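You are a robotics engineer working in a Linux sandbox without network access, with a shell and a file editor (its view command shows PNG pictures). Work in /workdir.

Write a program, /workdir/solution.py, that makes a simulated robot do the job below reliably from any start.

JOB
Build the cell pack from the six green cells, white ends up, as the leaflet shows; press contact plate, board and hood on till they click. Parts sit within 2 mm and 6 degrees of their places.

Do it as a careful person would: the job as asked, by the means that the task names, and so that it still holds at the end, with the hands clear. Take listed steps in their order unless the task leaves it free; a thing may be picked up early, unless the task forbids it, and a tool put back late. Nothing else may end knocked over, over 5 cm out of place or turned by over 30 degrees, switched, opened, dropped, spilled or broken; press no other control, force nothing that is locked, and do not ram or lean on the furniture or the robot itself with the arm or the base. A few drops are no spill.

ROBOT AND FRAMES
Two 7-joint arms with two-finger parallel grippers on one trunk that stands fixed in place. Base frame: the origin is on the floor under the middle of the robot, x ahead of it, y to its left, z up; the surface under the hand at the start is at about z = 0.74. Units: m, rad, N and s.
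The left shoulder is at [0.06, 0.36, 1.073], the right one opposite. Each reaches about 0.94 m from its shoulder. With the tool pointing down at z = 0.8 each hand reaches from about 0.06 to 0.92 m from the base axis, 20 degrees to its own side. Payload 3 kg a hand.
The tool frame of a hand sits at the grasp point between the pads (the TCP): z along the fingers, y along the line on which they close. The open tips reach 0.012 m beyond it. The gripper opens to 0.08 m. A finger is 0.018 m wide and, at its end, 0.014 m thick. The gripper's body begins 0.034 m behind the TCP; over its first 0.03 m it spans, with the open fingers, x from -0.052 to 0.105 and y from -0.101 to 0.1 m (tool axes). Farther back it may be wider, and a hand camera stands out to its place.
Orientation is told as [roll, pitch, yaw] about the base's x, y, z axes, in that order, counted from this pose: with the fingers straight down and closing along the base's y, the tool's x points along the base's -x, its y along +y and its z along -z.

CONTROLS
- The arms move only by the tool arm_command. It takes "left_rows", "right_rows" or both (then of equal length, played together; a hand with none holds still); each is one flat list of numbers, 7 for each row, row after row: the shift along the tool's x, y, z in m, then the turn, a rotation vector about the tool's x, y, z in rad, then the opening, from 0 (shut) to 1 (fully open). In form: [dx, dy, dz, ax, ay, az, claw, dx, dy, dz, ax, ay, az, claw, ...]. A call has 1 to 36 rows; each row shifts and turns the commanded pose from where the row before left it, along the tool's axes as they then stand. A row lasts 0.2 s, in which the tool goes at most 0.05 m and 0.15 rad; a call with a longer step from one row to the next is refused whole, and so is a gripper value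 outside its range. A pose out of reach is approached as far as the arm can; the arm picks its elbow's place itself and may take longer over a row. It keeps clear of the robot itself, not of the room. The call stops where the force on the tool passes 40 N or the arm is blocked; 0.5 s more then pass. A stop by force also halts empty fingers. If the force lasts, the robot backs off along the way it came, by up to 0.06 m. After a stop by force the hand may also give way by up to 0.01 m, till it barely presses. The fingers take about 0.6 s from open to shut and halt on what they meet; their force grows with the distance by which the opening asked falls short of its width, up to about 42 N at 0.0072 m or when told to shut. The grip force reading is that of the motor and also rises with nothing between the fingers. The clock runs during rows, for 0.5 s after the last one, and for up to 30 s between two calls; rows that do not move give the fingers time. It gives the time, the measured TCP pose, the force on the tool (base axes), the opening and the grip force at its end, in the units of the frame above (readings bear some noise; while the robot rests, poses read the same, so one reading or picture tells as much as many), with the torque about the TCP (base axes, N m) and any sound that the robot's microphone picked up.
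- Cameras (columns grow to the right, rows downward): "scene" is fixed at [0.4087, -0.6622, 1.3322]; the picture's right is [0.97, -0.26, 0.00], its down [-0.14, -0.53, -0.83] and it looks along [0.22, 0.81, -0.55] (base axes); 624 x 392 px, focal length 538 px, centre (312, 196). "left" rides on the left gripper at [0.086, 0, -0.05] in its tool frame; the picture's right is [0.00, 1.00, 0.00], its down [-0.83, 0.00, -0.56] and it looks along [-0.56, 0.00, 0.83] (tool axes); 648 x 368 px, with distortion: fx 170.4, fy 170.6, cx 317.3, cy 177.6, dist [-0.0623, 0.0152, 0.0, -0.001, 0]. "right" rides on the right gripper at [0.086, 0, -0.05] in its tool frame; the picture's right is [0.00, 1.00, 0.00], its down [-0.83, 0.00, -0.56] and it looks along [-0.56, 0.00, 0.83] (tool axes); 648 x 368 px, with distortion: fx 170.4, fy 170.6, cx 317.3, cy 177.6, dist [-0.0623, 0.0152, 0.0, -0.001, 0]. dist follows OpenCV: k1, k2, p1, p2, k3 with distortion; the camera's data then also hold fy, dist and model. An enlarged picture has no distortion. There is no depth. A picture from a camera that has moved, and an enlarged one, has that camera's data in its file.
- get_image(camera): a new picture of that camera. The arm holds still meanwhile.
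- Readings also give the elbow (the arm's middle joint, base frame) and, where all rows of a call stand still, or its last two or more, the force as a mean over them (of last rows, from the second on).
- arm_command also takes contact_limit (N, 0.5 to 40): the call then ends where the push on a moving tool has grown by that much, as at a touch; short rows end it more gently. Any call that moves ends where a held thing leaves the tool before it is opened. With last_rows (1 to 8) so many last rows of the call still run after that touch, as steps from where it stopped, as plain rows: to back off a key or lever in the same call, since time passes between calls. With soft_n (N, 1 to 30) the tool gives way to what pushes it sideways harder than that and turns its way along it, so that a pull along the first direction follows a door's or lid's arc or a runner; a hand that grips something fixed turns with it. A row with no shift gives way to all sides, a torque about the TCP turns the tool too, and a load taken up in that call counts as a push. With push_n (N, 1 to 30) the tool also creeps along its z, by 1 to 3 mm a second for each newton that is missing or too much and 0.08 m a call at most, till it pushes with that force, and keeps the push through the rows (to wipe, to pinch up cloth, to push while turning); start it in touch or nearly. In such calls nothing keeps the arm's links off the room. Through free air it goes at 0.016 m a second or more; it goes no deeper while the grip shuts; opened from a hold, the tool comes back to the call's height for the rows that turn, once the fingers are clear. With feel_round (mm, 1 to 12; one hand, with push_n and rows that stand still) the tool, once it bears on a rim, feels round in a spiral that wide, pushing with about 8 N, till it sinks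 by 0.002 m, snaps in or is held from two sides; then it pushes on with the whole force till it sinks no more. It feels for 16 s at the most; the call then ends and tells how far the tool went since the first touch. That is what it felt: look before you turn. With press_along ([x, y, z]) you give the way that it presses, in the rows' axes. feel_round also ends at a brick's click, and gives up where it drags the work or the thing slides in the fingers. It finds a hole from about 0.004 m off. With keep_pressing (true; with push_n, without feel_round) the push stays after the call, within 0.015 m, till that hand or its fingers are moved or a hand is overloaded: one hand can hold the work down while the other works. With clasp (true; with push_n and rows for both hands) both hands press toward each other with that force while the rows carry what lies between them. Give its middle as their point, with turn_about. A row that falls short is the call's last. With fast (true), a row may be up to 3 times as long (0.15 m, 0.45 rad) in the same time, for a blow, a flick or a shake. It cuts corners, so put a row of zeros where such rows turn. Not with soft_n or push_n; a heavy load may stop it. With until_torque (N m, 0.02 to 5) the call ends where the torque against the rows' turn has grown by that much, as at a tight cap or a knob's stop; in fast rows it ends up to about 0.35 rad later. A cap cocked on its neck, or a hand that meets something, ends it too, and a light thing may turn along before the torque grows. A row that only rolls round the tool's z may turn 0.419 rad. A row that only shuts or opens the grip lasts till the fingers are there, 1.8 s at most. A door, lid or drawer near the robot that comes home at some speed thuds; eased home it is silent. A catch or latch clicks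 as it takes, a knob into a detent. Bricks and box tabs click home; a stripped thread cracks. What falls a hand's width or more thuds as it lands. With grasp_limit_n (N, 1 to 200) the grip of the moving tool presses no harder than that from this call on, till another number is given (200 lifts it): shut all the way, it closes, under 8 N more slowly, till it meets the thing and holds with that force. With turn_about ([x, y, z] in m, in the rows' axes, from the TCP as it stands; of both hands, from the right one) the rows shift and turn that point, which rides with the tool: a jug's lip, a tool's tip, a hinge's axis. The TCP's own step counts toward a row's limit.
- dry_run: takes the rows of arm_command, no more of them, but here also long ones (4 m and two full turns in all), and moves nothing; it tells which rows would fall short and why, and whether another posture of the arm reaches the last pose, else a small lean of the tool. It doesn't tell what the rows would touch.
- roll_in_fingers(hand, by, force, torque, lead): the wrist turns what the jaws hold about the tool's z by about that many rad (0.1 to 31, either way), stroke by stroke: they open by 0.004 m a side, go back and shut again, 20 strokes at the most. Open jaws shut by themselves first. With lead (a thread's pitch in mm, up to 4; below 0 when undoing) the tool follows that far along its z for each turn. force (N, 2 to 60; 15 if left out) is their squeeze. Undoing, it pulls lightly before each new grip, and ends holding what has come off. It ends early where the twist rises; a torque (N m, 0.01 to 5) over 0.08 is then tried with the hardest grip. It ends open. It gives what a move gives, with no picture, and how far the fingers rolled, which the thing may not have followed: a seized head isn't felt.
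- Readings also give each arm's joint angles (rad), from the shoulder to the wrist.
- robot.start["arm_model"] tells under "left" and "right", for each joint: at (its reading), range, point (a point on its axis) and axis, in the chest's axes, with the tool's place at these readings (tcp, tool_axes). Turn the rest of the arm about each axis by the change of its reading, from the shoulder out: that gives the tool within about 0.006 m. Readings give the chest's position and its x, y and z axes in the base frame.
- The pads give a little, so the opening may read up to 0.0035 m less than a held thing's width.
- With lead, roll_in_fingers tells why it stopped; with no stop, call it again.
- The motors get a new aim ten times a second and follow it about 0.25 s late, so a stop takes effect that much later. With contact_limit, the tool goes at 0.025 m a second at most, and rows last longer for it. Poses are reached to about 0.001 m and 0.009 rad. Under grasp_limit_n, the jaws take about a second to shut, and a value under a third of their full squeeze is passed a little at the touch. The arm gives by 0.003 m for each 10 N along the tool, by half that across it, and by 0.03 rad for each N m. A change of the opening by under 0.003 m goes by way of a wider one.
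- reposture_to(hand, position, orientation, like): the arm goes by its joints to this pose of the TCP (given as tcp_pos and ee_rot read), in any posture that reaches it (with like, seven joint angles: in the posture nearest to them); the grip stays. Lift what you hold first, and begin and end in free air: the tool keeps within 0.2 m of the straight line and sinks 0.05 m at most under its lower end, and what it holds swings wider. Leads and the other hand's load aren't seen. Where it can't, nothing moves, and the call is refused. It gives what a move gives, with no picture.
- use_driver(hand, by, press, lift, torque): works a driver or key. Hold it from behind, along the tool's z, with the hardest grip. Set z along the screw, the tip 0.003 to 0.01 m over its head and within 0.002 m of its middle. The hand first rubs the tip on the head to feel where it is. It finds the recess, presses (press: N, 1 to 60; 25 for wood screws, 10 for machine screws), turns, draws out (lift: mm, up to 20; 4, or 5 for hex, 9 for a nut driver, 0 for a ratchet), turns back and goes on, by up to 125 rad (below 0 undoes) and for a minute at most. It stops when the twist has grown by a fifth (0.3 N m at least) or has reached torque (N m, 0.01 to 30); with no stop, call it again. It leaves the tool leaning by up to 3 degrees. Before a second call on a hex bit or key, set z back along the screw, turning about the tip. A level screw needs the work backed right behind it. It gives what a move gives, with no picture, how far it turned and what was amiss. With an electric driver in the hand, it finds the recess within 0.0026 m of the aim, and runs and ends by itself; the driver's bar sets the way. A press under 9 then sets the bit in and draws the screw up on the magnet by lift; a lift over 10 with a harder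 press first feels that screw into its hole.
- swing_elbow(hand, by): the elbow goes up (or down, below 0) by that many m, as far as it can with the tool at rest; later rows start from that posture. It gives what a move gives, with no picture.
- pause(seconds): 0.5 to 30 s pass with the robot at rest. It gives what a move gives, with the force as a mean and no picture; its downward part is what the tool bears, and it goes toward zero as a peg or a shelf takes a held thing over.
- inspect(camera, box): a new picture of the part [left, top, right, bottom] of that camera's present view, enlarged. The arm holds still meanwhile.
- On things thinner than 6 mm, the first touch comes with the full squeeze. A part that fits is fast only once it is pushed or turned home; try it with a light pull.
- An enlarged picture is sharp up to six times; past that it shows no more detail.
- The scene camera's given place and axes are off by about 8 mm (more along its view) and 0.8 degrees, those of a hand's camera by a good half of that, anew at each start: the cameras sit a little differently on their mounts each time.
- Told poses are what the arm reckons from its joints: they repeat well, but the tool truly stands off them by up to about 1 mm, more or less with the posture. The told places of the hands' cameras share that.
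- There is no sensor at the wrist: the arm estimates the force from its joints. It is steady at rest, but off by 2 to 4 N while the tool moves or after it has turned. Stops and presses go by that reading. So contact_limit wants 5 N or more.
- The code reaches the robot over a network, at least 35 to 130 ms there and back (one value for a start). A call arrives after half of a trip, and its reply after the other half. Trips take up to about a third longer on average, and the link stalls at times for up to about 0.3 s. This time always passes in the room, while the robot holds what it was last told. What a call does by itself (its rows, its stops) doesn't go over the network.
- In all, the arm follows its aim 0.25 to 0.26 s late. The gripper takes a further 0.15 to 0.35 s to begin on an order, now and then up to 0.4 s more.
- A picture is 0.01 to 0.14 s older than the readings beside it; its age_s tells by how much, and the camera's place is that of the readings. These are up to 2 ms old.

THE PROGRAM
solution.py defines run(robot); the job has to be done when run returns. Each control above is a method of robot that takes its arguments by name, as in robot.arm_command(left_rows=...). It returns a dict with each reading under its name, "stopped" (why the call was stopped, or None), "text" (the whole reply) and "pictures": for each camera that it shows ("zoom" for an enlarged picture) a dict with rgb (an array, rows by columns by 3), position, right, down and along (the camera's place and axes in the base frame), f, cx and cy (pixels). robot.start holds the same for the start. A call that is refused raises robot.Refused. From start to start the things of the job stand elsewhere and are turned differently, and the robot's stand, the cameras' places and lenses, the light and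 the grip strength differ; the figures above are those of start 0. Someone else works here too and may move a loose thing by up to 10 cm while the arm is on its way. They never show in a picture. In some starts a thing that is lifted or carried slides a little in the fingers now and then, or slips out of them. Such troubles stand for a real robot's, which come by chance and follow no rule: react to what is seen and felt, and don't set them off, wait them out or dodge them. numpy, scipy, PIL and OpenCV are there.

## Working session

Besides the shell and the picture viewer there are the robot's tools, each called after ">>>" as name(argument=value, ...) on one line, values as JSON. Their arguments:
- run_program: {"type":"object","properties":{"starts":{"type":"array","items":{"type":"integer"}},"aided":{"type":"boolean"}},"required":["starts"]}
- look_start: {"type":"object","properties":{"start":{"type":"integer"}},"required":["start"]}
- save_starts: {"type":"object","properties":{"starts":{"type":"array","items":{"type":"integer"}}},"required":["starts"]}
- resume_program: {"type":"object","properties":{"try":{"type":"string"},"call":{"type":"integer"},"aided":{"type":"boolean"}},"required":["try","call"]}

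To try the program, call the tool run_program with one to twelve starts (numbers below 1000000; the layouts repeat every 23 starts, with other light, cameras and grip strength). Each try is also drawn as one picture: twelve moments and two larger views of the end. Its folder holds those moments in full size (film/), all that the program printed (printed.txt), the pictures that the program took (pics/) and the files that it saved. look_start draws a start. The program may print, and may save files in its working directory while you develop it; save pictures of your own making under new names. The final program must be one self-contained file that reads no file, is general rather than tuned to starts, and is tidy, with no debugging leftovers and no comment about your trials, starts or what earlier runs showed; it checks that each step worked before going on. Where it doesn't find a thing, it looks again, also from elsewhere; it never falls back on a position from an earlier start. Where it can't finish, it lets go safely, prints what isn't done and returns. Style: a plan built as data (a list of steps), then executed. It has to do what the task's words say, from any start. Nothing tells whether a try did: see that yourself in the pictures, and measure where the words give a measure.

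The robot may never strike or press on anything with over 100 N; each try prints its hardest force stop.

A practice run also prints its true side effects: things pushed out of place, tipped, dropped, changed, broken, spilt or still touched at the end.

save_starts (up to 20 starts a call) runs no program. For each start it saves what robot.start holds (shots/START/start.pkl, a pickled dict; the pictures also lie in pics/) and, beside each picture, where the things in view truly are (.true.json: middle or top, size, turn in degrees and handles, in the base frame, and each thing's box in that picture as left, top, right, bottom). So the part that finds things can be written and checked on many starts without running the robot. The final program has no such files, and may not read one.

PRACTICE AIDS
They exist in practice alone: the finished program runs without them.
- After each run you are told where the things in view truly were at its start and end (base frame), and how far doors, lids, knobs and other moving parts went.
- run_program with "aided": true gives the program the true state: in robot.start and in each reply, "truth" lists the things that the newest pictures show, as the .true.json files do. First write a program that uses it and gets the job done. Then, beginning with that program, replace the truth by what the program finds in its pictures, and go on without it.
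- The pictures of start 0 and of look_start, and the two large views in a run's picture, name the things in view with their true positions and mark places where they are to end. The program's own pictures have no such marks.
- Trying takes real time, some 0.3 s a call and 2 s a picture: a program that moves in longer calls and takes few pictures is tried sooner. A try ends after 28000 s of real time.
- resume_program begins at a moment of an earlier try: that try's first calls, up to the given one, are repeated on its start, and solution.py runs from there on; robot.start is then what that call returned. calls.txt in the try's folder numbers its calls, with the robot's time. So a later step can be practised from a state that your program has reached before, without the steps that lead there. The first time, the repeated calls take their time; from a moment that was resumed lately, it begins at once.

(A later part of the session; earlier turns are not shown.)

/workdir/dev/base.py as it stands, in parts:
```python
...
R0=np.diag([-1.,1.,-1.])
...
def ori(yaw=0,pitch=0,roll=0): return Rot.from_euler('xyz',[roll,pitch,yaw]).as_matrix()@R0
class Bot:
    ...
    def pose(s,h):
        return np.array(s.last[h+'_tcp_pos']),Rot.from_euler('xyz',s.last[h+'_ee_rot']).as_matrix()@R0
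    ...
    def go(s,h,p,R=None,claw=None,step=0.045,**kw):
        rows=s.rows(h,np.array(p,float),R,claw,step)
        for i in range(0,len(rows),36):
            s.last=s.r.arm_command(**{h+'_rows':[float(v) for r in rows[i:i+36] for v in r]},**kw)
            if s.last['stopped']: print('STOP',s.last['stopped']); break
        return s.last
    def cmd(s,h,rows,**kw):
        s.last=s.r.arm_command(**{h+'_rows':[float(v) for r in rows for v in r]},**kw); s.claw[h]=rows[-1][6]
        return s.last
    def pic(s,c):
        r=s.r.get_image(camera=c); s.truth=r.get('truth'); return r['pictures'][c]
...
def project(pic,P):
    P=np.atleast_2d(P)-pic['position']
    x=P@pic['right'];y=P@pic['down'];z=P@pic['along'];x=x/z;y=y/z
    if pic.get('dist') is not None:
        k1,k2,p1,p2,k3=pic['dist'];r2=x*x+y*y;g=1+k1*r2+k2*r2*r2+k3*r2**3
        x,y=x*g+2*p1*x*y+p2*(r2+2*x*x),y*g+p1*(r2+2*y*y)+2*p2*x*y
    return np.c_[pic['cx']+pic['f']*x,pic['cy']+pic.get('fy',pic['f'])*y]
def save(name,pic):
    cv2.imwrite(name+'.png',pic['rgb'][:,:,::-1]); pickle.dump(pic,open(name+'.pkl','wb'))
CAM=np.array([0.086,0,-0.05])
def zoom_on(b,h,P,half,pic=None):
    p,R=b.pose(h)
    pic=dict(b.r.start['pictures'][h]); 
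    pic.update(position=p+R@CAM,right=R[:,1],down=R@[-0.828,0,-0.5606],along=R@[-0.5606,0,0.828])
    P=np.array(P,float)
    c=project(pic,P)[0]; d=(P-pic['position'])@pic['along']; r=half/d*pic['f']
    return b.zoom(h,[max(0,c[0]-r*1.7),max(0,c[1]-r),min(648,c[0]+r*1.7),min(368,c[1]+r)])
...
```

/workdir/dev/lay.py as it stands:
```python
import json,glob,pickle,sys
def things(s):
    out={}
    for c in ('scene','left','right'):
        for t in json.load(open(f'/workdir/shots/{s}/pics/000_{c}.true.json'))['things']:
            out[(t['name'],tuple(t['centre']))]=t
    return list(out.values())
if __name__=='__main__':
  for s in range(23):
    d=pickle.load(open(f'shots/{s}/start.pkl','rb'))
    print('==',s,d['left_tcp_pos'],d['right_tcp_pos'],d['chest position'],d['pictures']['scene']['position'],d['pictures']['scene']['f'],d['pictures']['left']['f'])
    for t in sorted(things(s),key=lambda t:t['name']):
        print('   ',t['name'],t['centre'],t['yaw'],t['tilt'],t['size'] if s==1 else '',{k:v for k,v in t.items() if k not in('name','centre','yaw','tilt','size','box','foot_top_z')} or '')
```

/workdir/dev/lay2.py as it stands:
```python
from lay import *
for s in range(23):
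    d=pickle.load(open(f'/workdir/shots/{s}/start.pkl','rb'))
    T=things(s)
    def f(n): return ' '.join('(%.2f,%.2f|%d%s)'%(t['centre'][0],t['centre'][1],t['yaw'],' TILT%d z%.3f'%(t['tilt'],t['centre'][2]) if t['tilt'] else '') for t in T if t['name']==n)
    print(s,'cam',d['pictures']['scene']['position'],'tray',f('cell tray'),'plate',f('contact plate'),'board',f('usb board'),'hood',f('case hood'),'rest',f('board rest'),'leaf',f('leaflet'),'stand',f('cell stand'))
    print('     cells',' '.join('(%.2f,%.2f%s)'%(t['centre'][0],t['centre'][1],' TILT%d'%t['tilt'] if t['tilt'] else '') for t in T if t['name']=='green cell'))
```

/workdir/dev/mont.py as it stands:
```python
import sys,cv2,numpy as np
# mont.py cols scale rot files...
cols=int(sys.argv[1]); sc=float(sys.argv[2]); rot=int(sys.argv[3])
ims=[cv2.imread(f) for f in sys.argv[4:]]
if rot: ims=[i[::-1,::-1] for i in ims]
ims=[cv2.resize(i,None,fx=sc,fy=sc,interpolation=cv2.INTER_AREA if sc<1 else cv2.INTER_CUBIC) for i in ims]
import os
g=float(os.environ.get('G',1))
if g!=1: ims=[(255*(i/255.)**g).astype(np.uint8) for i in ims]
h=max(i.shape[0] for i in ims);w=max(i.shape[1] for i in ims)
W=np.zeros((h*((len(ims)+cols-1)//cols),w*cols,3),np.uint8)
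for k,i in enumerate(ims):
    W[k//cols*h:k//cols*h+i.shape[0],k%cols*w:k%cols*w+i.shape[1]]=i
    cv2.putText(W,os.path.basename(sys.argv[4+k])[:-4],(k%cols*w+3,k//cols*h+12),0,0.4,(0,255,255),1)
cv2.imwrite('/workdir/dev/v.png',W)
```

```bash
cd /workdir/runs/005_start2 && cut -c1-700 printed.txt | grep -v '^right_\|^chest'; G=0.55 python3 ../../dev/mont.py 2 1.2 1 g[0-3].png
```

```text
go 3.9 [0.4197, 0.0999, 0.8504] [0.001, 0.0, -0.002] [1.9, 0.4, 1.0] 0.08 0.0 None
zero 4.6 [0.4196, 0.1, 0.8504] [0.0, 0.0, 0.0] [2.4, -0.3, 0.3] 0.08 0.1 None
zero 5.8 [0.4196, 0.1, 0.8504] [0.0, 0.0, 0.0] [2.3, -0.4, 0.2] 0.08 0.1 None
x.3 6.6 [0.4196, 0.1, 0.8504] [0.0, 0.0, 0.0] [2.2, -0.2, 0.3] 0.08 0.0 None
x.3 7.3 [0.4196, 0.1, 0.8504] [0.0, 0.0, 0.0] [2.2, -0.1, 0.3] 0.08 0.1 None
x.3 8.1 [0.4196, 0.1, 0.8504] [0.0, 0.0, 0.0] [2.2, -0.2, 0.2] 0.08 0.0 None
y.3 8.8 [0.4196, 0.1, 0.8504] [0.0, 0.0, 0.0] [2.2, -0.3, 0.2] 0.08 0.0 None
y.3 9.6 [0.4194, 0.101, 0.8504] [0.0, 0.0, 0.0] [2.3, -0.6, 0.4] 0.08 0.1 None
y.3 10.4 [0.4193, 0.1007, 0.8503] [0.0, 0.0, 0.0] [2.4, -0.5, 0.2] 0.08 0.0 None
go 11.1 [0.4193, 0.1007, 0.8503] [0.0, 0.0, 0.0] [2.4, -0.5, 0.3] 0.08 0.0 None
go 11.9 [0.4208, 0.1, 0.8492] [0.0, 0.0, 0.0] [1.3, -0.9, 0.7] 0.08 0.0 None
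go 12.7 [0.4198, 0.1, 0.8504] [0.0, 0.0, 0.0] [1.9, -1.1, 0.4] 0.08 0.1 None
{'stopped': None, 'text': 'left hand would fall short: row 1 (row 1: the arm is stretched; short by 0.195 m and 0.0 rad; no clear posture reaches the last pose from here)', 'left hand would fall short': 'row 1 (row 1: the arm is stretched; short by 0.195 m and 0.0 rad; no clear posture reaches the last pose from here)', 'pictures': {}}
{'stopped': None, 'text': 'left hand would fall short: row 2, 3 (row 2: joint 7 at its end (1 is at the shoulder); short by 0.0 m and 0.646 rad; another posture of the arm reaches the last pose)', 'left hand would fall short': 'row 2, 3 (row 2: joint 7 at its end (1 is at the shoulder); short by 0.0 m and 0.646 rad; another posture of the arm reaches the last pose)', 'pictures': {}}
{'stopped': None, 'text': 'every row is in reach', 'every row is in reach': '', 'pictures': {}}
r 16.2 [0.4206, -0.0773, 0.9061] [-0.001, -0.902, 1.571] [0.6, 0.5, 0.3] 0.08 0.1 None
zero 20.6 [0.4198, 0.0998, 0.85] [-0.002, 0.002, -1.571] [2.1, 1.9, -0.1] 0.0238 0.1 None
down 32.2 [0.5423, 0.217, 0.7904] [-0.002, 0.002, -1.166] [0.9, -0.2, -0.3] 0.0475 0.0 None
shut 34.7 [0.5425, 0.2169, 0.7906] [0.002, 0.002, -1.166] [1.3, -0.1, 2.3] 0.0274 17.3 None
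up 35.6 [0.5431, 0.2173, 0.7989] [-0.002, 0.002, -1.166] [1.8, -1.1, -2.3] 0.0274 17.6 None
mv 37.9 [0.42, 0.1008, 0.7996] [-0.002, -0.003, -0.007] [2.3, 0.7, -0.3] 0.0274 17.0 None
STOP stopped in row 1 (left hand): the force on the tool changed by as much as was asked; the commanded pose now lies on the row's line, as far along as the tool got
set 39.2 [0.4201, 0.0992, 0.7905] [-0.002, -0.005, 0.0] [-1.4, -1.0, 1.0] 0.0274 17.4 stopped in row 1 (left hand): the force on the tool changed by as much as was asked; the commanded pose now lies on the row's line, as far along as the tool got
time: 39.2
left_tcp_pos: [0.4201, 0.0992, 0.7905]
left_ee_rot: [-0.002, -0.005, 0.0]
left_force: [-1.4, -1.0, 1.0]
left_wrist_torque: [0.16, -0.18, -0.05]
left_gripper_width: 0.0274
left_grip_force: 17.4
left_joint angles: [0.543, 0.321, 0.066, 2.562, -0.091, 0.257, 0.695]
left_elbow: [0.2089, 0.2629, 1.3469]
left joints allow a turn about the tool's z of: [5.061, -2.269]
stopped in row 1 (left hand): the force on the tool changed by as much as was asked; the commanded pose now lies on the row's line, as far along as the tool got
open 40.4 [0.4199, 0.1001, 0.7906] [-0.002, -0.005, 0.0] [-1.8, -1.1, 0.6] 0.0484 0.0 None
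up 41.7 [0.42, 0.0995, 0.9496] [-0.002, -0.007, 0.0] [0.2, -1.2, 0.2] 0.0484 0.1 None
```

View /workdir/dev/v.png

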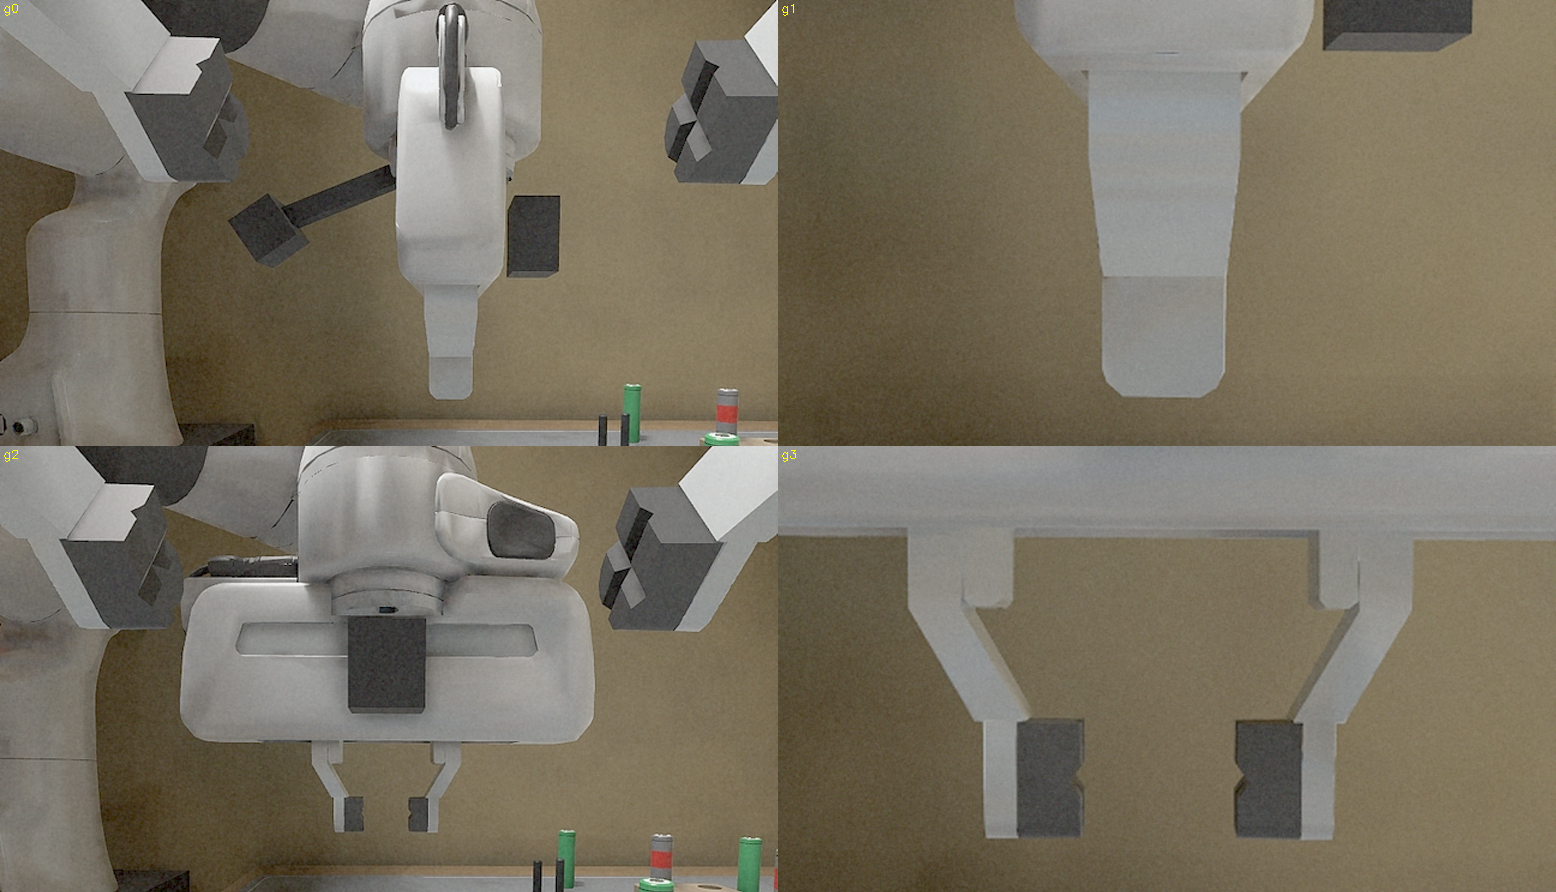

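```bash
cd /workdir
cat dev/base.py > solution.py; cat >> solution.py <<'E'
def run(robot):
    b=Bot(robot)
    def orbit(h,nm,T,half,views,y0=0,zsafe=0.95):
        T=np.array(T)
        for k,(yaw,d,hh,pitch) in enumerate(views):
            a=np.radians(yaw+y0); R=ori(a,np.radians(pitch))
            C=T+[-d*np.cos(a),-d*np.sin(a),hh]; P=C-R@CAM
            p,_=b.pose(h)
            b.go(h,[p[0],p[1],max(p[2],0.87)])
            b.go(h,[P[0],P[1],max(P[2],0.87)],R)
            b.go(h,P,R)
            b.cmd(h,[[0,0,0,0,0,0,1]])
            z=zoom_on(b,h,T,half); z['tcp']=b.pose(h); z['hand']=h
            save('%s_%s%02d'%(nm,h[0],k),z)
    b.go('right',[0.45,-0.4,1.0],ori())
    V=[(-120,.1,.14,0),(-70,.14,.11,0),(-45,.05,.17,20),(-20,.12,.13,-15),(0,0,.17,25),(23,.12,.13,0),(60,.08,.16,0),(80,.1,.15,-20)]
    orbit('left','tray',[0.543,0.217,0.768],0.052,V)
    V=[(-120,.08,.11,0),(-70,.14,.09,0),(-45,.05,.14,20),(-20,.12,.10,-15),(0,0.02,.15,25),(23,.1,.11,0),(60,.08,.13,0),(80,.1,.11,-20)]
    orbit('left','cell',[0.623,0.405,0.776],0.04,V)
    orbit('left','dead',[0.686,0.322,0.776],0.04,[(0,.1,.13,0),(50,.12,.13,0)])
    orbit('left','stand',[0.71,0.25,0.75],0.09,[(0,.1,.2,0),(-50,.12,.2,0)])
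    orbit('left','leaf',[0.929,0.06,0.873],0.22,[(-30,.4,.2,0),(0,.35,.25,-15),(-55,.4,.2,-10)])
    b.go('left',[0.45,0.4,1.05],ori()); save('wall',b.pic('left'))
    V=[(-80,.08,.13,0),(-50,.14,.09,0),(-25,.05,.14,20),(-5,.12,.10,-15),(10,0.0,.16,25),(30,.1,.11,0),(60,.08,.13,0),(90,.1,.11,-20)]
    orbit('right','plate',[0.691,-0.18,0.746],0.04,V)
    orbit('right','board',[0.607,-0.12,0.746],0.035,V)
    V=[(-40,.1,.14,0),(-20,.16,.11,0),(0,.05,.17,20),(20,.14,.11,-15),(40,0.02,.18,25),(60,.12,.13,0),(90,.1,.14,0),(110,.12,.12,-20)]
    orbit('right','hood',[0.759,0.031,0.785],0.065,V)
    orbit('right','rest',[0.76,-0.075,0.747],0.045,[(0,.1,.15,0),(60,.1,.15,0)])
E
```

```text
(no output)
```

>>> run_program(starts=[2])

```text
start 2: the program ran to its end; ended at 205 s after 248 calls; force stops 0; side effects: none; picture: runs/006_start2/film.png
truly, at the start (base frame, m): cell tray middle [0.543, 0.217, 0.772], turned 23.0 degrees; green cell middle [0.581, 0.133, 0.773], turned -2.0 degrees; green cell middle [0.707, 0.112, 0.773], turned -100.0 degrees; green cell middle [0.779, 0.109, 0.773], turned -153.0 degrees; green cell middle [0.786, 0.341, 0.773], turned 156.0 degrees; green cell middle [0.623, 0.405, 0.773], turned -116.0 degrees; green cell middle [0.617, 0.07, 0.773], turned 139.0 degrees; contact plate middle [0.691, -0.18, 0.746], turned 77.0 degrees; usb board middle [0.607, -0.12, 0.746], turned -156.0 degrees; case hood middle [0.759, 0.031, 0.78], turned -170.0 degrees; dead cell middle [0.686, 0.322, 0.778], turned -90.0 degrees; board rest middle [0.76, -0.075, 0.747], turned -90.0 degrees; cell stand middle [0.71, 0.25, 0.749], turned -90.0 degrees; dead cell middle [0.734, 0.226, 0.778], turned -90.0 degrees; leaflet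 middle [0.929, 0.06, 0.873], turned -90.0 degrees; battery cover middle [0.7, -0.436, 0.755], turned -90.0 degrees
truly, at the end (base frame, m): cell tray middle [0.543, 0.217, 0.772], turned 23.0 degrees; green cell middle [0.581, 0.133, 0.773], turned -2.0 degrees; green cell middle [0.707, 0.112, 0.773], turned -100.0 degrees; green cell middle [0.779, 0.109, 0.773], turned -153.0 degrees; green cell middle [0.786, 0.341, 0.773], turned 156.0 degrees; green cell middle [0.623, 0.405, 0.773], turned -116.0 degrees; green cell middle [0.617, 0.07, 0.773], turned 139.0 degrees; contact plate middle [0.691, -0.18, 0.746], turned 77.0 degrees; usb board middle [0.607, -0.12, 0.746], turned -156.0 degrees; case hood middle [0.759, 0.031, 0.78], turned -170.0 degrees; board rest middle [0.76, -0.075, 0.747], turned -90.0 degrees; leaflet middle [0.929, 0.06, 0.873], turned -90.0 degrees; dead cell middle [0.734, 0.226, 0.778], turned -90.0 degrees; cell stand middle [0.71, 0.25, 0.749], turned -90.0 degrees; battery cover middle [0.7, -0.436, 0.755], turned -90.0 degrees; dead cell middle [0.686, 0.322, 0.778], turned -90.0 degrees
```

```bash
cd /workdir/runs/006_start2 && cat printed.txt; grep -ho '"name": "leaflet[^}]*' ../../shots/2/pics/*.true.json | head -1; python3 -c "
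import pickle,glob,numpy as np
np.set_printoptions(precision=4,suppress=True,linewidth=200)
for f in sorted(glob.glob('tray*.pkl')+glob.glob('plate*.pkl')):
    z=pickle.load(open(f,'rb'));p,R=z['tcp']
    print(f,R.T@(z['position']-p),R.T@z['right'],R.T@z['along'],z['f'])
"; G=0.7 python3 ../../dev/mont.py 3 0.8 1 cell_l0[124].png dead_l00.png hood_r0[125].png rest_r00.png leaf_l0[02].png stand_l00.png wall.png
```

```text
"name": "leaflet", "centre": [0.929, 0.06, 0.873], "size": [0.42, 0.193, 0.265], "yaw": -90.0, "tilt": 0, "foot_top_z": [0.74, 1.005], "box": [138, 234, 302, 319]
plate_r00.pkl [ 0.0859  0.0002 -0.0503] [0.0008 1.     0.0007] [-0.5628 -0.0002  0.8266] 701.2
plate_r01.pkl [ 0.0858 -0.0001 -0.0503] [-0.      1.      0.0003] [-0.5624 -0.0003  0.8269] 677.9
plate_r02.pkl [ 0.0859 -0.0001 -0.0504] [-0.0003  1.0001 -0.0003] [-0.5623  0.0001  0.827 ] 677.1
plate_r03.pkl [ 0.0859 -0.0002 -0.0503] [ 0.0005  1.     -0.0014] [-0.5631  0.0013  0.8264] 717.6
plate_r04.pkl [ 0.0861 -0.0002 -0.0505] [0.0011 1.     0.0009] [-0.5614 -0.0003  0.8276] 723.2
plate_r05.pkl [ 0.0861 -0.0002 -0.0503] [0.0005 1.     0.0002] [-0.5623  0.0001  0.8269] 906.1
plate_r06.pkl [ 0.0861 -0.0003 -0.0502] [0.001  1.     0.0006] [-0.5625  0.0001  0.8268] 933.7
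plate_r07.pkl [ 0.0862 -0.0004 -0.0506] [0.0007 1.     0.0008] [-0.5625 -0.0003  0.8268] 904.6
tray_l00.pkl [ 0.0853  0.0003 -0.0513] [0.0002 1.     0.0002] [-0.5628 -0.      0.8266] 602.4
tray_l01.pkl [ 0.0855 -0.0004 -0.0512] [ 0.0012  0.9999 -0.    ] [-0.5618  0.0006  0.8274] 587.0
tray_l02.pkl [ 0.0862 -0.0011 -0.0512] [ 0.0015  1.     -0.0004] [-0.5628  0.0012  0.8266] 621.5
tray_l03.pkl [ 0.0859 -0.0008 -0.0515] [-0.0003  1.0001 -0.0003] [-0.5618  0.      0.8272] 613.8
tray_l04.pkl [ 0.0867 -0.001  -0.0515] [0.0011 1.     0.0006] [-0.5617  0.0001  0.8274] 582.7
tray_l05.pkl [ 0.0868 -0.0009 -0.0513] [ 0.0008  1.     -0.0007] [-0.5622  0.001   0.827 ] 612.5
tray_l06.pkl [ 0.0872 -0.0003 -0.0515] [ 0.0006  1.     -0.0002] [-0.5627  0.0006  0.8266] 620.0
tray_l07.pkl [ 0.0869  0.0002 -0.0516] [0.0005 1.     0.0006] [-0.5629 -0.0003  0.8265] 577.2
```

View /workdir/dev/v.png

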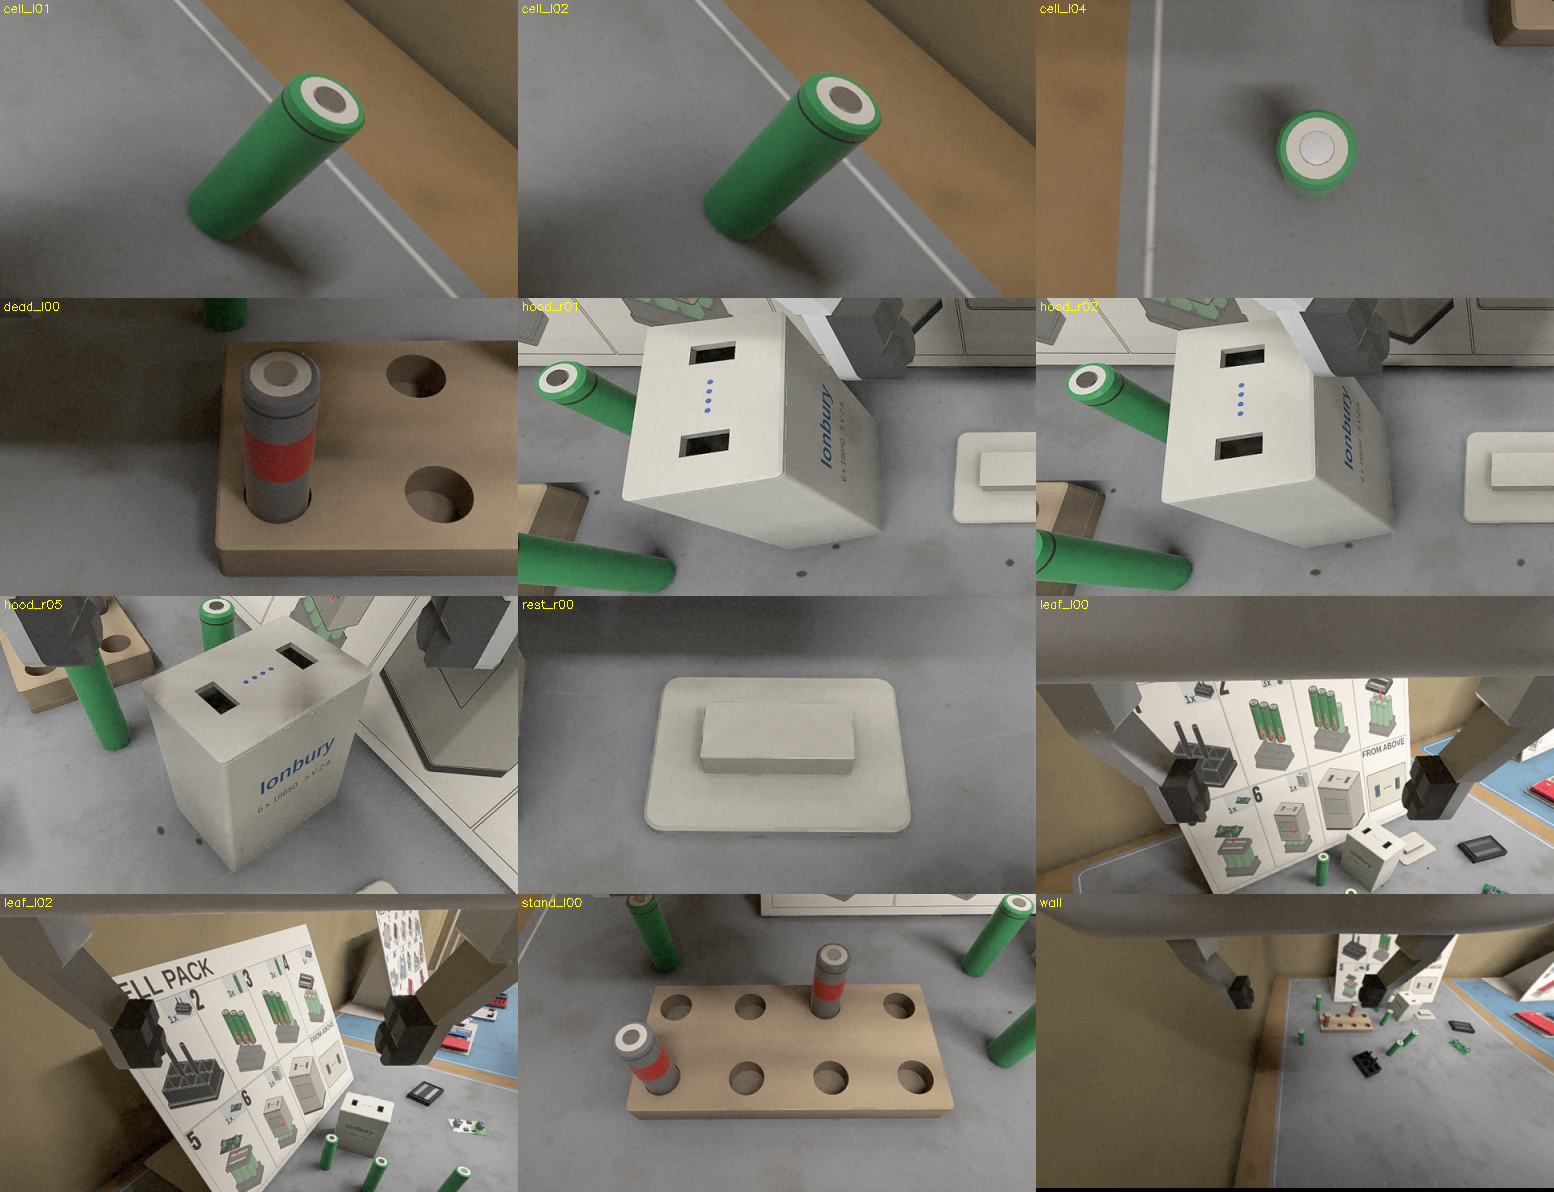

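```bash
cd /workdir/dev && cat > cal0.py <<'E'
import pickle,glob,numpy as np,cv2
from base import *
from scipy.optimize import least_squares
np.set_printoptions(precision=4,suppress=True,linewidth=200)
D='../runs/006_start2/'
def load(p): return [pickle.load(open(f,'rb')) for f in sorted(glob.glob(D+p+'*.pkl'))]
def ring(z):
    im=cv2.GaussianBlur(z['rgb'].astype(np.float32),(0,0),0.8)
    g=(im[...,1]-(im[...,0]+im[...,2])/2)
    m=(g>0.5*np.percentile(g[g>15],70)).astype(np.uint8)
    cs,h=cv2.findContours(m,cv2.RETR_CCOMP,cv2.CHAIN_APPROX_NONE)
    e=project(z,[0.623,0.405,0.805])[0]
    cs=[c for c,hh in zip(cs,h[0]) if hh[3]>=0 and len(c)>80]
    es=[cv2.fitEllipse(c) for c in cs]
    return np.array([min(es,key=lambda q:np.linalg.norm(q[0]-e))[0]])
def tong(z):
    im=cv2.GaussianBlur(z['rgb'].astype(np.float32),(0,0),0.8)
    m=((im[...,2]-im[...,1])>14).astype(np.uint8)
    n,l,st,c=cv2.connectedComponentsWithStats(m)
    i=np.argsort(-st[1:,4])[:2]+1
    a=np.radians(24);e=project(z,[0.607+0.02*np.cos(a),-0.12+0.02*np.sin(a),0.753])[0]
    return np.array(sorted(c[i],key=lambda q:np.linalg.norm(q-e)))
def fix(z,m,told=False):
    p,R=z['tcp'];z=dict(z)
    C=np.c_[z['right'],z['down'],z['along']]
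    C=Rot.from_rotvec(R@m[3:6]).as_matrix()@C
    z.update(position=(z['position']+R@m[:3]) if told else p+R@(CAM+m[:3]),right=C[:,0],down=C[:,1],along=C[:,2]);return z
M={}
for h,zs,fn,x0 in (('left',load('cell'),ring,[0.623,0.405,0.805]),('right',load('board'),tong,[0.625,-0.112,0.753,0.589,-0.128,0.753])):
    obs=[fn(z) for z in zs]
    for told in (True,False):
        r=least_squares(lambda x:np.concatenate([(project(fix(z,x,told),x[6:].reshape(-1,3))-o).ravel() for z,o in zip(zs,obs)]),np.r_[np.zeros(6),x0],x_scale=1e-3)
        if __name__=='__main__': print(h,told,r.x,'rms',np.sqrt(np.mean(r.fun**2)),'sd/px',np.sqrt(np.diag(np.linalg.inv(r.jac.T@r.jac)))[:9])
    M[h]=r.x[:6]
def rect(z,o,ex,ey,w,h,res=1e-4):
    u,v=np.meshgrid(np.arange(-w,w,res),np.arange(-h,h,res))
    P=o+u.reshape(-1,1)*ex+v.reshape(-1,1)*ey
    q=project(z,P).astype(np.float32).reshape(*u.shape,2)
    im=cv2.remap(z['rgb'][...,::-1].copy(),q[...,0],q[...,1],cv2.INTER_CUBIC)
    im=np.clip(255*(im/np.percentile(im,95))**0.6,0,255).astype(np.uint8)
    for k in np.arange(-0.1,0.1,0.005):
        x=int(round((k+w)/res));y=int(round((k+h)/res))
        for k2 in np.arange(-0.1,0.1,0.005):
            cv2.circle(im,(x,int(round((k2+h)/res))),1,(0,255,255) if abs(k)>1e-6 and abs(k2)>1e-6 else (0,0,255),-1)
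    return im
E
python3 cal0.py
```

```text
left True [-0.0043  0.0037 -0.0022 -0.0107  0.0087  0.0012  0.6231  0.4039  0.8049] rms 0.3478930960281668 sd/px [0.002  0.0011 0.0014 0.0059 0.0179 0.0069 0.0002 0.0003 0.0006]
left False [-0.0045  0.0039 -0.0033 -0.0091  0.0117  0.0006  0.6233  0.405   0.8046] rms 0.569678864299221 sd/px [0.002  0.0011 0.0014 0.0058 0.018  0.0069 0.0002 0.0003 0.0006]
right True [-0.0001 -0.0125  0.0085 -0.0399 -0.0052 -0.0066  0.626  -0.1176  0.7554  0.5904 -0.1334  0.7552] rms 0.5009435667852714 sd/px [0.0205 0.0126 0.0171 0.0652 0.0712 0.0187 0.0049 0.0047 0.0225]
right False [ 0.0091  0.0198  0.0092  0.072  -0.0548  0.0129  0.6219 -0.106   0.7439  0.5858 -0.1231  0.7427] rms 0.5625387364084324 sd/px [0.0203 0.0134 0.0174 0.0654 0.07   0.0211 0.0046 0.0045 0.0229]
```

```bash
cd /workdir/dev && python3 -c "
from cal0 import *
for n in ('cell','board','hood'):
  for z in load(n):
    p,R=z['tcp'];print(n,p,np.degrees(Rot.from_matrix(R@R0).as_euler('xyz')).round(1),z['position'],z['cx'],z['cy'],z['f'])
"
```

```text
cell [0.5783 0.3036 0.8865] [ -8.5 -10.6 156.4] [0.6612 0.2583 0.9205] 751.4 384.5 804.4
cell [0.578  0.3066 0.8866] [ -8.1 -10.3 156.8] [0.661  0.2622 0.9209] 738.0 384.2 783.9
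cell [0.5775 0.3088 0.8863] [ -8.1 -10.3 157.3] [0.6609 0.2651 0.921 ] 735.0 393.1 781.6
cell [0.5998 0.4132 0.8494] [ -0.4 -14.9 -19.8] [0.5091 0.4453 0.8768] 320.3 169.3 717.6
cell [0.6593 0.4057 0.8444] [ 0.1 24.9  0.3] [0.6023 0.4043 0.9274] 326.9 202.8 685.5
cell [0.6106 0.3994 0.836 ] [-0.1  0.2 22.9] [0.5311 0.365  0.8876] 320.5 86.8 674.6
cell [0.6259 0.4104 0.8557] [-0.3 -0.2 59.9] [0.5821 0.3348 0.9069] 322.5 217.7 693.2
cell [0.6222 0.4028 0.8683] [  0.  -20.   80.1] [0.6049 0.305  0.8869] 326.3 327.2 657.7
board [ 0.7448 -0.1693  0.8695] [ 0.6 22.4 13. ] [ 0.686  -0.1841  0.9489] -58.2 688.9 900.2
board [ 0.7442 -0.167   0.8695] [ 0.6 22.4 12. ] [ 0.6854 -0.1807  0.9488] -33.9 689.7 887.2
board [ 0.7428 -0.1653  0.8693] [ 0.7 22.4 11. ] [ 0.6836 -0.1776  0.9488] -17.5 700.4 901.7
board [ 0.7425 -0.1642  0.8703] [ 0.6 22.4 10.5] [ 0.6835 -0.1765  0.9495] -6.8 700.9 903.1
board [ 0.739  -0.1585  0.868 ] [ 0.2 23.  10.4] [ 0.6805 -0.1699  0.9482] 16.7 686.0 907.6
board [ 0.7388 -0.1582  0.8691] [ 0.4 23.1 10.9] [ 0.6805 -0.1699  0.9492] 16.7 681.0 909.1
board [ 0.7381 -0.156   0.87  ] [ 0.4 23.  11.9] [ 0.68   -0.1691  0.9499] 14.7 680.5 924.3
board [ 0.7391 -0.1552  0.87  ] [ 0.9 23.  12.6] [ 0.6809 -0.1696  0.9502] 17.2 680.5 924.3
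hood [ 0.7447 -0.1055  0.8716] [-1.5 17.9 -0.7] [ 0.6784 -0.1039  0.9458] -57.8 94.9 464.9
hood [ 0.7442 -0.0942  0.8704] [-1.9 16.9 -2.2] [ 0.6763 -0.0904  0.9438] -33.6 102.7 460.6
hood [ 0.7465 -0.0756  0.872 ] [-1.5 17.4 -1.6] [ 0.6798 -0.073   0.9458] 19.9 106.3 462.9
hood [0.7168 0.017  0.8692] [  0.2 -15.2  20. ] [ 0.6266 -0.0167  0.8951] 328.9 162.2 492.3
hood [0.7492 0.0334 0.8759] [-1.3  3.3 29.2] [ 0.6763 -0.0066  0.931 ] 337.5 177.5 476.1
hood [0.7416 0.0015 0.865 ] [ 0.1 -0.2 60. ] [ 0.6989 -0.0738  0.9152] 325.5 109.2 482.4
hood [0.7594 0.0168 0.8746] [ 0.  -0.1 89.9] [ 0.7592 -0.0701  0.9246] 322.5 171.5 475.7
hood [0.7666 0.0099 0.8878] [  0.  -19.8 109.7] [ 0.8001 -0.0832  0.9059] 323.9 263.8 466.4
```

```bash
mkdir -p /workdir/src && cd /workdir/src && cat > 10_base.py <<'E'
"""Builds the cell pack: six cells into the tray, then contact plate, board and hood."""
import math
from dataclasses import dataclass, field

import cv2
import numpy as np
from scipy.spatial.transform import Rotation

MM = 0.001
X, Y, Z = np.eye(3)
TOOL_DOWN = np.diag([-1.0, 1.0, -1.0])


class Trouble(Exception):
    """A step went wrong in a way that a new look and another try may mend."""


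# ---------------------------------------------------------------- poses (4 x 4 matrices)

def turn(vector):
    return cv2.Rodrigues(np.asarray(vector, float))[0]


def turn_vector(matrix):
    return Rotation.from_matrix(matrix).as_rotvec()


def pose(place=(0, 0, 0), axes=np.eye(3)):
    out = np.eye(4)
    out[:3, :3], out[:3, 3] = axes, place
    return out


def inverse(p):
    return pose(-p[:3, :3].T @ p[:3, 3], p[:3, :3].T)


def apply(p, points):
    return np.asarray(points, float) @ p[:3, :3].T + p[:3, 3]


def shifted(p, by):
    return pose(p[:3, 3] + by, p[:3, :3])


def at_height(p, z):
    return shifted(p, (z - p[2, 3]) * Z)


def unit(v):
    return v / np.maximum(np.linalg.norm(v, axis=-1, keepdims=True), 1e-12)


def wrap(angle, period=2 * math.pi):
    return (angle + period / 2) % period - period / 2


def heading(angle):
    return np.array([math.cos(angle), math.sin(angle), 0.0])


def lean_and_yaw(axes):
    """Splits a rotation into a turn about the vertical and a lean (level rotation vector) after it."""
    lean = unit(np.cross(Z, axes[:, 2])) * math.acos(np.clip(axes[2, 2], -1, 1))
    level = turn(-lean) @ axes
    return lean, math.atan2(level[1, 0], level[0, 0])


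def tilt_of(p):
    return math.acos(np.clip(p[2, 2], -1, 1))


def yaw_of(p):
    return lean_and_yaw(p[:3, :3])[1]


def apart(a, b):
    return float(np.linalg.norm(a[:3, 3] - b[:3, 3]))


def tool_axes(yaw, pitch=0.0):
    """The camera faces along yaw; with a positive pitch it looks more steeply down."""
    return turn(yaw * Z) @ turn(pitch * Y) @ TOOL_DOWN
E
cat > 20_arm.py <<'E'


# ---------------------------------------------------------------- arms

FULL_OPENING = 80 * MM
CAMERA_MOUNT = pose([0.086, 0.0, -0.05], np.array([[0, -0.8269, -0.5623], [1, 0, 0], [0, -0.5623, 0.8269]]))


class Arm:
    """One arm with its gripper. It keeps track of the commanded pose, from which rows count."""

    def __init__(self, robot, side):
        self.robot, self.side = robot, side
        self.sign = 1 if side == "left" else -1
        self.shoulder = np.add(robot.start["chest position"], robot.start["arm_model"][side]["point"][0])
        self.lens = robot.start["pictures"][side]
        self.mount = CAMERA_MOUNT
        self.read(robot.start)
        self.aim, self.aim_samples, self.opening = self.pose, 1, self.width

    def read(self, reply):
        self.reply = reply
        axes = Rotation.from_euler("xyz", reply[self.side + "_ee_rot"]).as_matrix() @ TOOL_DOWN
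        self.pose = pose(reply[self.side + "_tcp_pos"], axes)
        self.width = reply[self.side + "_gripper_width"]
        self.force = np.array(reply[self.side + "_force"])

    def bearing(self, place):
        return math.atan2(place[1] - self.shoulder[1], place[0] - self.shoulder[0])

    def lean_and_yaw(self, p):
        """The yaw is unwrapped about the middle of the wrist's range."""
        lean, yaw = lean_and_yaw(p[:3, :3] @ TOOL_DOWN)
        middle = self.bearing(p[:3, 3]) - self.sign * math.pi / 4
        return lean, middle + wrap(yaw - middle)

    def between(self, a, b, step=0.045, swing=0.14):
        """Poses from a (left out) to b; the wrist turns the way that its range allows."""
        (lean_a, yaw_a), (lean_b, yaw_b) = self.lean_and_yaw(a), self.lean_and_yaw(b)
        angle = abs(yaw_b - yaw_a) + np.linalg.norm(lean_b - lean_a)
        count = max(1, math.ceil(apart(a, b) / step), math.ceil(angle / swing))
        return [pose(a[:3, 3] + s * (b[:3, 3] - a[:3, 3]),
                     turn(lean_a + s * (lean_b - lean_a)) @ tool_axes(yaw_a + s * (yaw_b - yaw_a)))
                for s in np.arange(1, count + 1) / count]

    def along(self, waypoints, **pace):
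        poses = [self.aim]
        for waypoint in waypoints:
            poses += self.between(poses[-1], waypoint, **pace)
        return poses

    def rows(self, poses):
        flat = []
        for a, b in zip(poses, poses[1:]):
            change = inverse(a) @ b
            flat += [*change[:3, 3], *turn_vector(change[:3, :3]), np.clip(self.opening / FULL_OPENING, 0, 1)]
        return {self.side + "_rows": [float(value) for value in flat]}

    def move(self, *waypoints, step=0.045, swing=0.14, **options):
        """Goes through the waypoints. Returns why the arm stopped early, or None."""
        poses = self.along(waypoints, step=step, swing=swing)
        for first in range(0, len(poses) - 1, 36):
            part = poses[first:first + 37]
            self.read(self.robot.arm_command(**self.rows(part), **options))
            self.aim = part[-1]
            if self.reply["stopped"] or "push_n" in options:
                self.aim, self.aim_samples = self.pose, 0
                return self.reply["stopped"]
        return None

    def grip(self, opening, **options):
        self.opening = opening
        self.move(self.aim, **options)
        return self.width
E
cat > ../dev/exp.sh <<'E'
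#!/bin/bash
# exp.sh file : library + an experiment
cd /workdir; cat src/[0-9]*.py dev/$1 > solution.py
E
chmod +x ../dev/exp.sh
cat > ../dev/e1.py <<'E'
import pickle
def zoom_on(arm,P,half):
    q=apply(inverse(arm.pose@arm.mount),P); L=arm.lens
    x=q[:2]/q[2]; r2=x@x; c=x*(1+L['dist'][0]*r2+L['dist'][1]*r2*r2)*L['f']+[L['cx'],L['cy']]; r=half/q[2]*L['f']
    z=arm.robot.inspect(camera=arm.side,box=[int(round(v)) for v in (max(0,c[0]-r*1.7),max(0,c[1]-r),min(648,c[0]+r*1.7),min(368,c[1]+r))])['pictures']['zoom']
    z['tcp']=(arm.pose[:3,3],arm.pose[:3,:3]); z['hand']=arm.side; z['width']=arm.width
    return z
def save(name,pic):
    cv2.imwrite(name+'.png',pic['rgb'][:,:,::-1]); pickle.dump(pic,open(name+'.pkl','wb'))
def run(robot):
    A={h:Arm(robot,h) for h in ('left','right')}
    def orbit(h,nm,T,half,views):
        T=np.array(T);arm=A[h]
        for k,(yaw,d,hh,pitch,side) in enumerate(views):
            a=np.radians(yaw); R=tool_axes(a+np.radians(side),np.radians(pitch))
            G=pose(T-d*heading(a)+hh*Z-R@CAMERA_MOUNT[:3,3],R)
            s=arm.move(at_height(arm.aim,max(arm.aim[2,3],0.87)),at_height(G,max(G[2,3],0.87)),G,G)
            print(nm,k,s,np.round((arm.pose[:3,3]-G[:3,3])*1000,1),np.round(turn_vector(arm.pose[:3,:3]@R.T),3))
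            save('%s_%s%02d'%(nm,h[0],k),zoom_on(arm,T,half))
    A['right'].move(pose([0.45,-0.4,1.0],tool_axes(0)))
    V=[(-120,.1,.14,0,0),(-70,.14,.11,0,20),(-45,.05,.17,20,0),(-20,.12,.13,-15,-20),(0,0,.17,25,0),(23,.12,.13,0,0),(60,.08,.22,0,0),(80,.1,.15,-20,-15)]
    orbit('left','tray',[0.543,0.217,0.768],0.052,V)
    V=[(-120,.08,.11,0,0),(-70,.14,.09,0,25),(-45,.05,.14,20,0),(-20,.12,.10,-15,-25),(0,0.02,.15,25,0),(23,.1,.2,0,0),(60,.08,.13,0,0),(80,.1,.11,-20,0)]
    orbit('left','cell',[0.623,0.405,0.776],0.04,V[2:])
    A['left'].move(pose([0.45,0.4,1.05],tool_axes(0)))
    V=[(-80,.08,.13,0,0),(-50,.14,.09,0,20),(-25,.05,.14,20,0),(-5,.12,.10,-15,-20),(10,0.0,.16,25,0),(30,.1,.2,0,0),(60,.08,.13,0,0),(90,.1,.11,-20,0)]
    orbit('right','plate',[0.691,-0.18,0.746],0.04,V)
    orbit('right','board',[0.607,-0.12,0.746],0.035,V)
    V=[(-40,.1,.14,0,0),(-20,.16,.11,0,0),(0,.05,.17,20,0),(20,.14,.11,-15,0),(60,.12,.13,0,0),(90,.1,.14,0,0),(110,.12,.12,-20,0)]
    orbit('right','hood',[0.759,0.031,0.785],0.065,V)
    print(' '*3000)
E
../dev/exp.sh e1.py
```

```text
(no output)
```

>>> run_program(starts=[2])

```text
start 2: the program ran to its end; ended at 110 s after 76 calls; force stops 0; side effects: none; picture: runs/007_start2/film.png
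truly, at the start (base frame, m): cell tray middle [0.543, 0.217, 0.772], turned 23.0 degrees; green cell middle [0.581, 0.133, 0.773], turned -2.0 degrees; green cell middle [0.707, 0.112, 0.773], turned -100.0 degrees; green cell middle [0.779, 0.109, 0.773], turned -153.0 degrees; green cell middle [0.786, 0.341, 0.773], turned 156.0 degrees; green cell middle [0.623, 0.405, 0.773], turned -116.0 degrees; green cell middle [0.617, 0.07, 0.773], turned 139.0 degrees; contact plate middle [0.691, -0.18, 0.746], turned 77.0 degrees; usb board middle [0.607, -0.12, 0.746], turned -156.0 degrees; case hood middle [0.759, 0.031, 0.78], turned -170.0 degrees; dead cell middle [0.686, 0.322, 0.778], turned -90.0 degrees; board rest middle [0.76, -0.075, 0.747], turned -90.0 degrees; cell stand middle [0.71, 0.25, 0.749], turned -90.0 degrees; dead cell middle [0.734, 0.226, 0.778], turned -90.0 degrees; leaflet middle [0.929, 0.06, 0.873], turned -90.0 degrees; battery cover middle [0.7, -0.436, 0.755], turned -90.0 degrees
truly, at the end (base frame, m): cell tray middle [0.543, 0.217, 0.772], turned 23.0 degrees; green cell middle [0.581, 0.133, 0.773], turned -2.0 degrees; green cell middle [0.707, 0.112, 0.773], turned -100.0 degrees; green cell middle [0.779, 0.109, 0.773], turned -153.0 degrees; green cell middle [0.786, 0.341, 0.773], turned 156.0 degrees; green cell middle [0.623, 0.405, 0.773], turned -116.0 degrees; green cell middle [0.617, 0.07, 0.773], turned 139.0 degrees; contact plate middle [0.691, -0.18, 0.746], turned 77.0 degrees; usb board middle [0.607, -0.12, 0.746], turned -156.0 degrees; case hood middle [0.759, 0.031, 0.78], turned -170.0 degrees; board rest middle [0.76, -0.075, 0.747], turned -90.0 degrees; leaflet middle [0.929, 0.06, 0.873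], turned -90.0 degrees; dead cell middle [0.734, 0.226, 0.778], turned -90.0 degrees; cell stand middle [0.71, 0.25, 0.749], turned -90.0 degrees; dead cell middle [0.686, 0.322, 0.778], turned -90.0 degrees
```

```bash
cd /workdir/dev && head -37 ../runs/007_start2/printed.txt; sed -i 's/006_start2/007_start2/' cal0.py; python3 cal0.py
```

```text
tray 0 None [-0.6  0.2  0. ] [0.002 0.002 0.001]
tray 1 None [-0.2  0.6  0.2] [-0.002 -0.002 -0.001]
tray 2 None [0.1 0.4 0.3] [-0.    -0.    -0.002]
tray 3 None [0.1 0.3 0.1] [-0.003  0.001 -0.001]
tray 4 None [-0.2  0.1  0.1] [0.004 0.002 0.   ]
tray 5 None [-0.3 -0.2  0.3] [ 0.003 -0.002 -0.   ]
tray 6 None [-0.4  0.5  0.5] [0.    0.    0.002]
tray 7 None [ 0.1 -0.3  0.2] [-0.003 -0.003  0.   ]
cell 0 None [-0.2  0.5  0.5] [-0.001 -0.001 -0.002]
cell 1 None [-0.5  0.3  0. ] [0.005 0.002 0.001]
cell 2 None [0.1 0.7 0.1] [0.002 0.004 0.001]
cell 3 None [ 0.1 -0.2  0.6] [ 0.001 -0.002  0.002]
cell 4 None [ 0.7  0.2 -0.2] [ 0.    -0.004  0.002]
cell 5 None [ 0.4 -0.1 -0.4] [-0.    -0.002 -0.001]
plate 0 None [-0.3  0.4 -0.4] [0.005 0.001 0.004]
plate 1 None [-0.9  0.3 -0.5] [-0.001 -0.002  0.001]
plate 2 None [-0.7  0.6 -1. ] [-0.001  0.003  0.001]
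plate 3 None [-0.7  0.7 -0.7] [-0.002  0.001  0.005]
plate 4 None [-1.5  0.4 -0.3] [0.003 0.001 0.002]
plate 5 None [-0.6  0.4 -0.2] [0.    0.    0.001]
plate 6 None [-0.7  0.6 -0.5] [-0.002 -0.003  0.006]
plate 7 None [-0.3  1.3 -0.6] [ 0.002  0.003 -0.001]
board 0 None [-0.7  0.4  0. ] [0.005 0.001 0.   ]
board 1 None [-0.7  1.  -0.2] [ 0.001 -0.003  0.001]
board 2 None [-0.3  0.7 -0.1] [-0.    -0.     0.001]
board 3 None [-0.5  1.  -0.4] [0.004 0.004 0.003]
board 4 None [-0.6  0.9  0.2] [-0.002  0.001  0.   ]
board 5 None [-1.2  0.9  0.2] [0.001 0.001 0.001]
board 6 None [-1.   1.1 -0.2] [ 0.    -0.004  0.002]
board 7 None [-0.7  1.4  0.2] [-0.     0.002  0.001]
hood 0 None [-1.4  1.2 -0.1] [0.003 0.002 0.003]
hood 1 None [-1.1  1.2  0.2] [0.    0.    0.003]
hood 2 None [-47.9  15.4  -4.2] [-0.049 -0.198 -0.188]
hood 3 None [-47.2  25.1 -14.9] [-0.048 -0.196 -0.193]
hood 4 None [-50.2  20.8  -9.6] [-0.048 -0.193 -0.194]
hood 5 None [-49.2  18.   -7.3] [-0.049 -0.195 -0.19 ]
hood 6 None [-53.5  17.9  -5.2] [-0.048 -0.2   -0.194]Traceback (most recent call last):
  File "/workdir/dev/cal0.py", line 30, in <module>
    obs=[fn(z) for z in zs]
         ~~^^^
  File "/workdir/dev/cal0.py", line 15, in ring
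    return np.array([min(es,key=lambda q:np.linalg.norm(q[0]-e))[0]])
                     ~~~^^^^^^^^^^^^^^^^^^^^^^^^^^^^^^^^^^^^^^^^
ValueError: min() iterable argument is empty
```

```bash
cd /workdir/dev && G=0.7 python3 mont.py 3 0.5 1 ../runs/007_start2/cell*.png; sed -i 's/m=(g>0.5\*np.percentile(g\[g>15\],70))/g=g\/(im.mean(2)+10);m=(g>0.25)/' cal0.py; python3 cal0.py
```

```text
left True [-0.0032  0.0032 -0.0028 -0.0164  0.0028  0.0054  0.6231  0.4039  0.8056] rms 0.38546543847753634 sd/px [0.0005 0.0005 0.0007 0.0029 0.0032 0.0061 0.0001 0.0002 0.0005]
left False [-0.0027  0.0036 -0.0033 -0.0108  0.0001  0.0033  0.6236  0.4049  0.8045] rms 0.45179098252753497 sd/px [0.0005 0.0005 0.0007 0.0029 0.0032 0.0061 0.0001 0.0002 0.0005]
right True [ 0.0065  0.0068 -0.0009 -0.0448 -0.0346  0.1758  0.6242 -0.1194  0.7589  0.5889 -0.1266  0.7578] rms 25.641651458307813 sd/px [0.0003 0.0003 0.0004 0.0017 0.0018 0.002  0.0001 0.0001 0.0003]
right False [ 0.0063  0.0072 -0.0015 -0.0432 -0.034   0.1761  0.624  -0.1187  0.7595  0.5888 -0.1259  0.7585] rms 25.664471175567915 sd/px [0.0003 0.0003 0.0004 0.0017 0.0018 0.002  0.0001 0.0001 0.0003]
```

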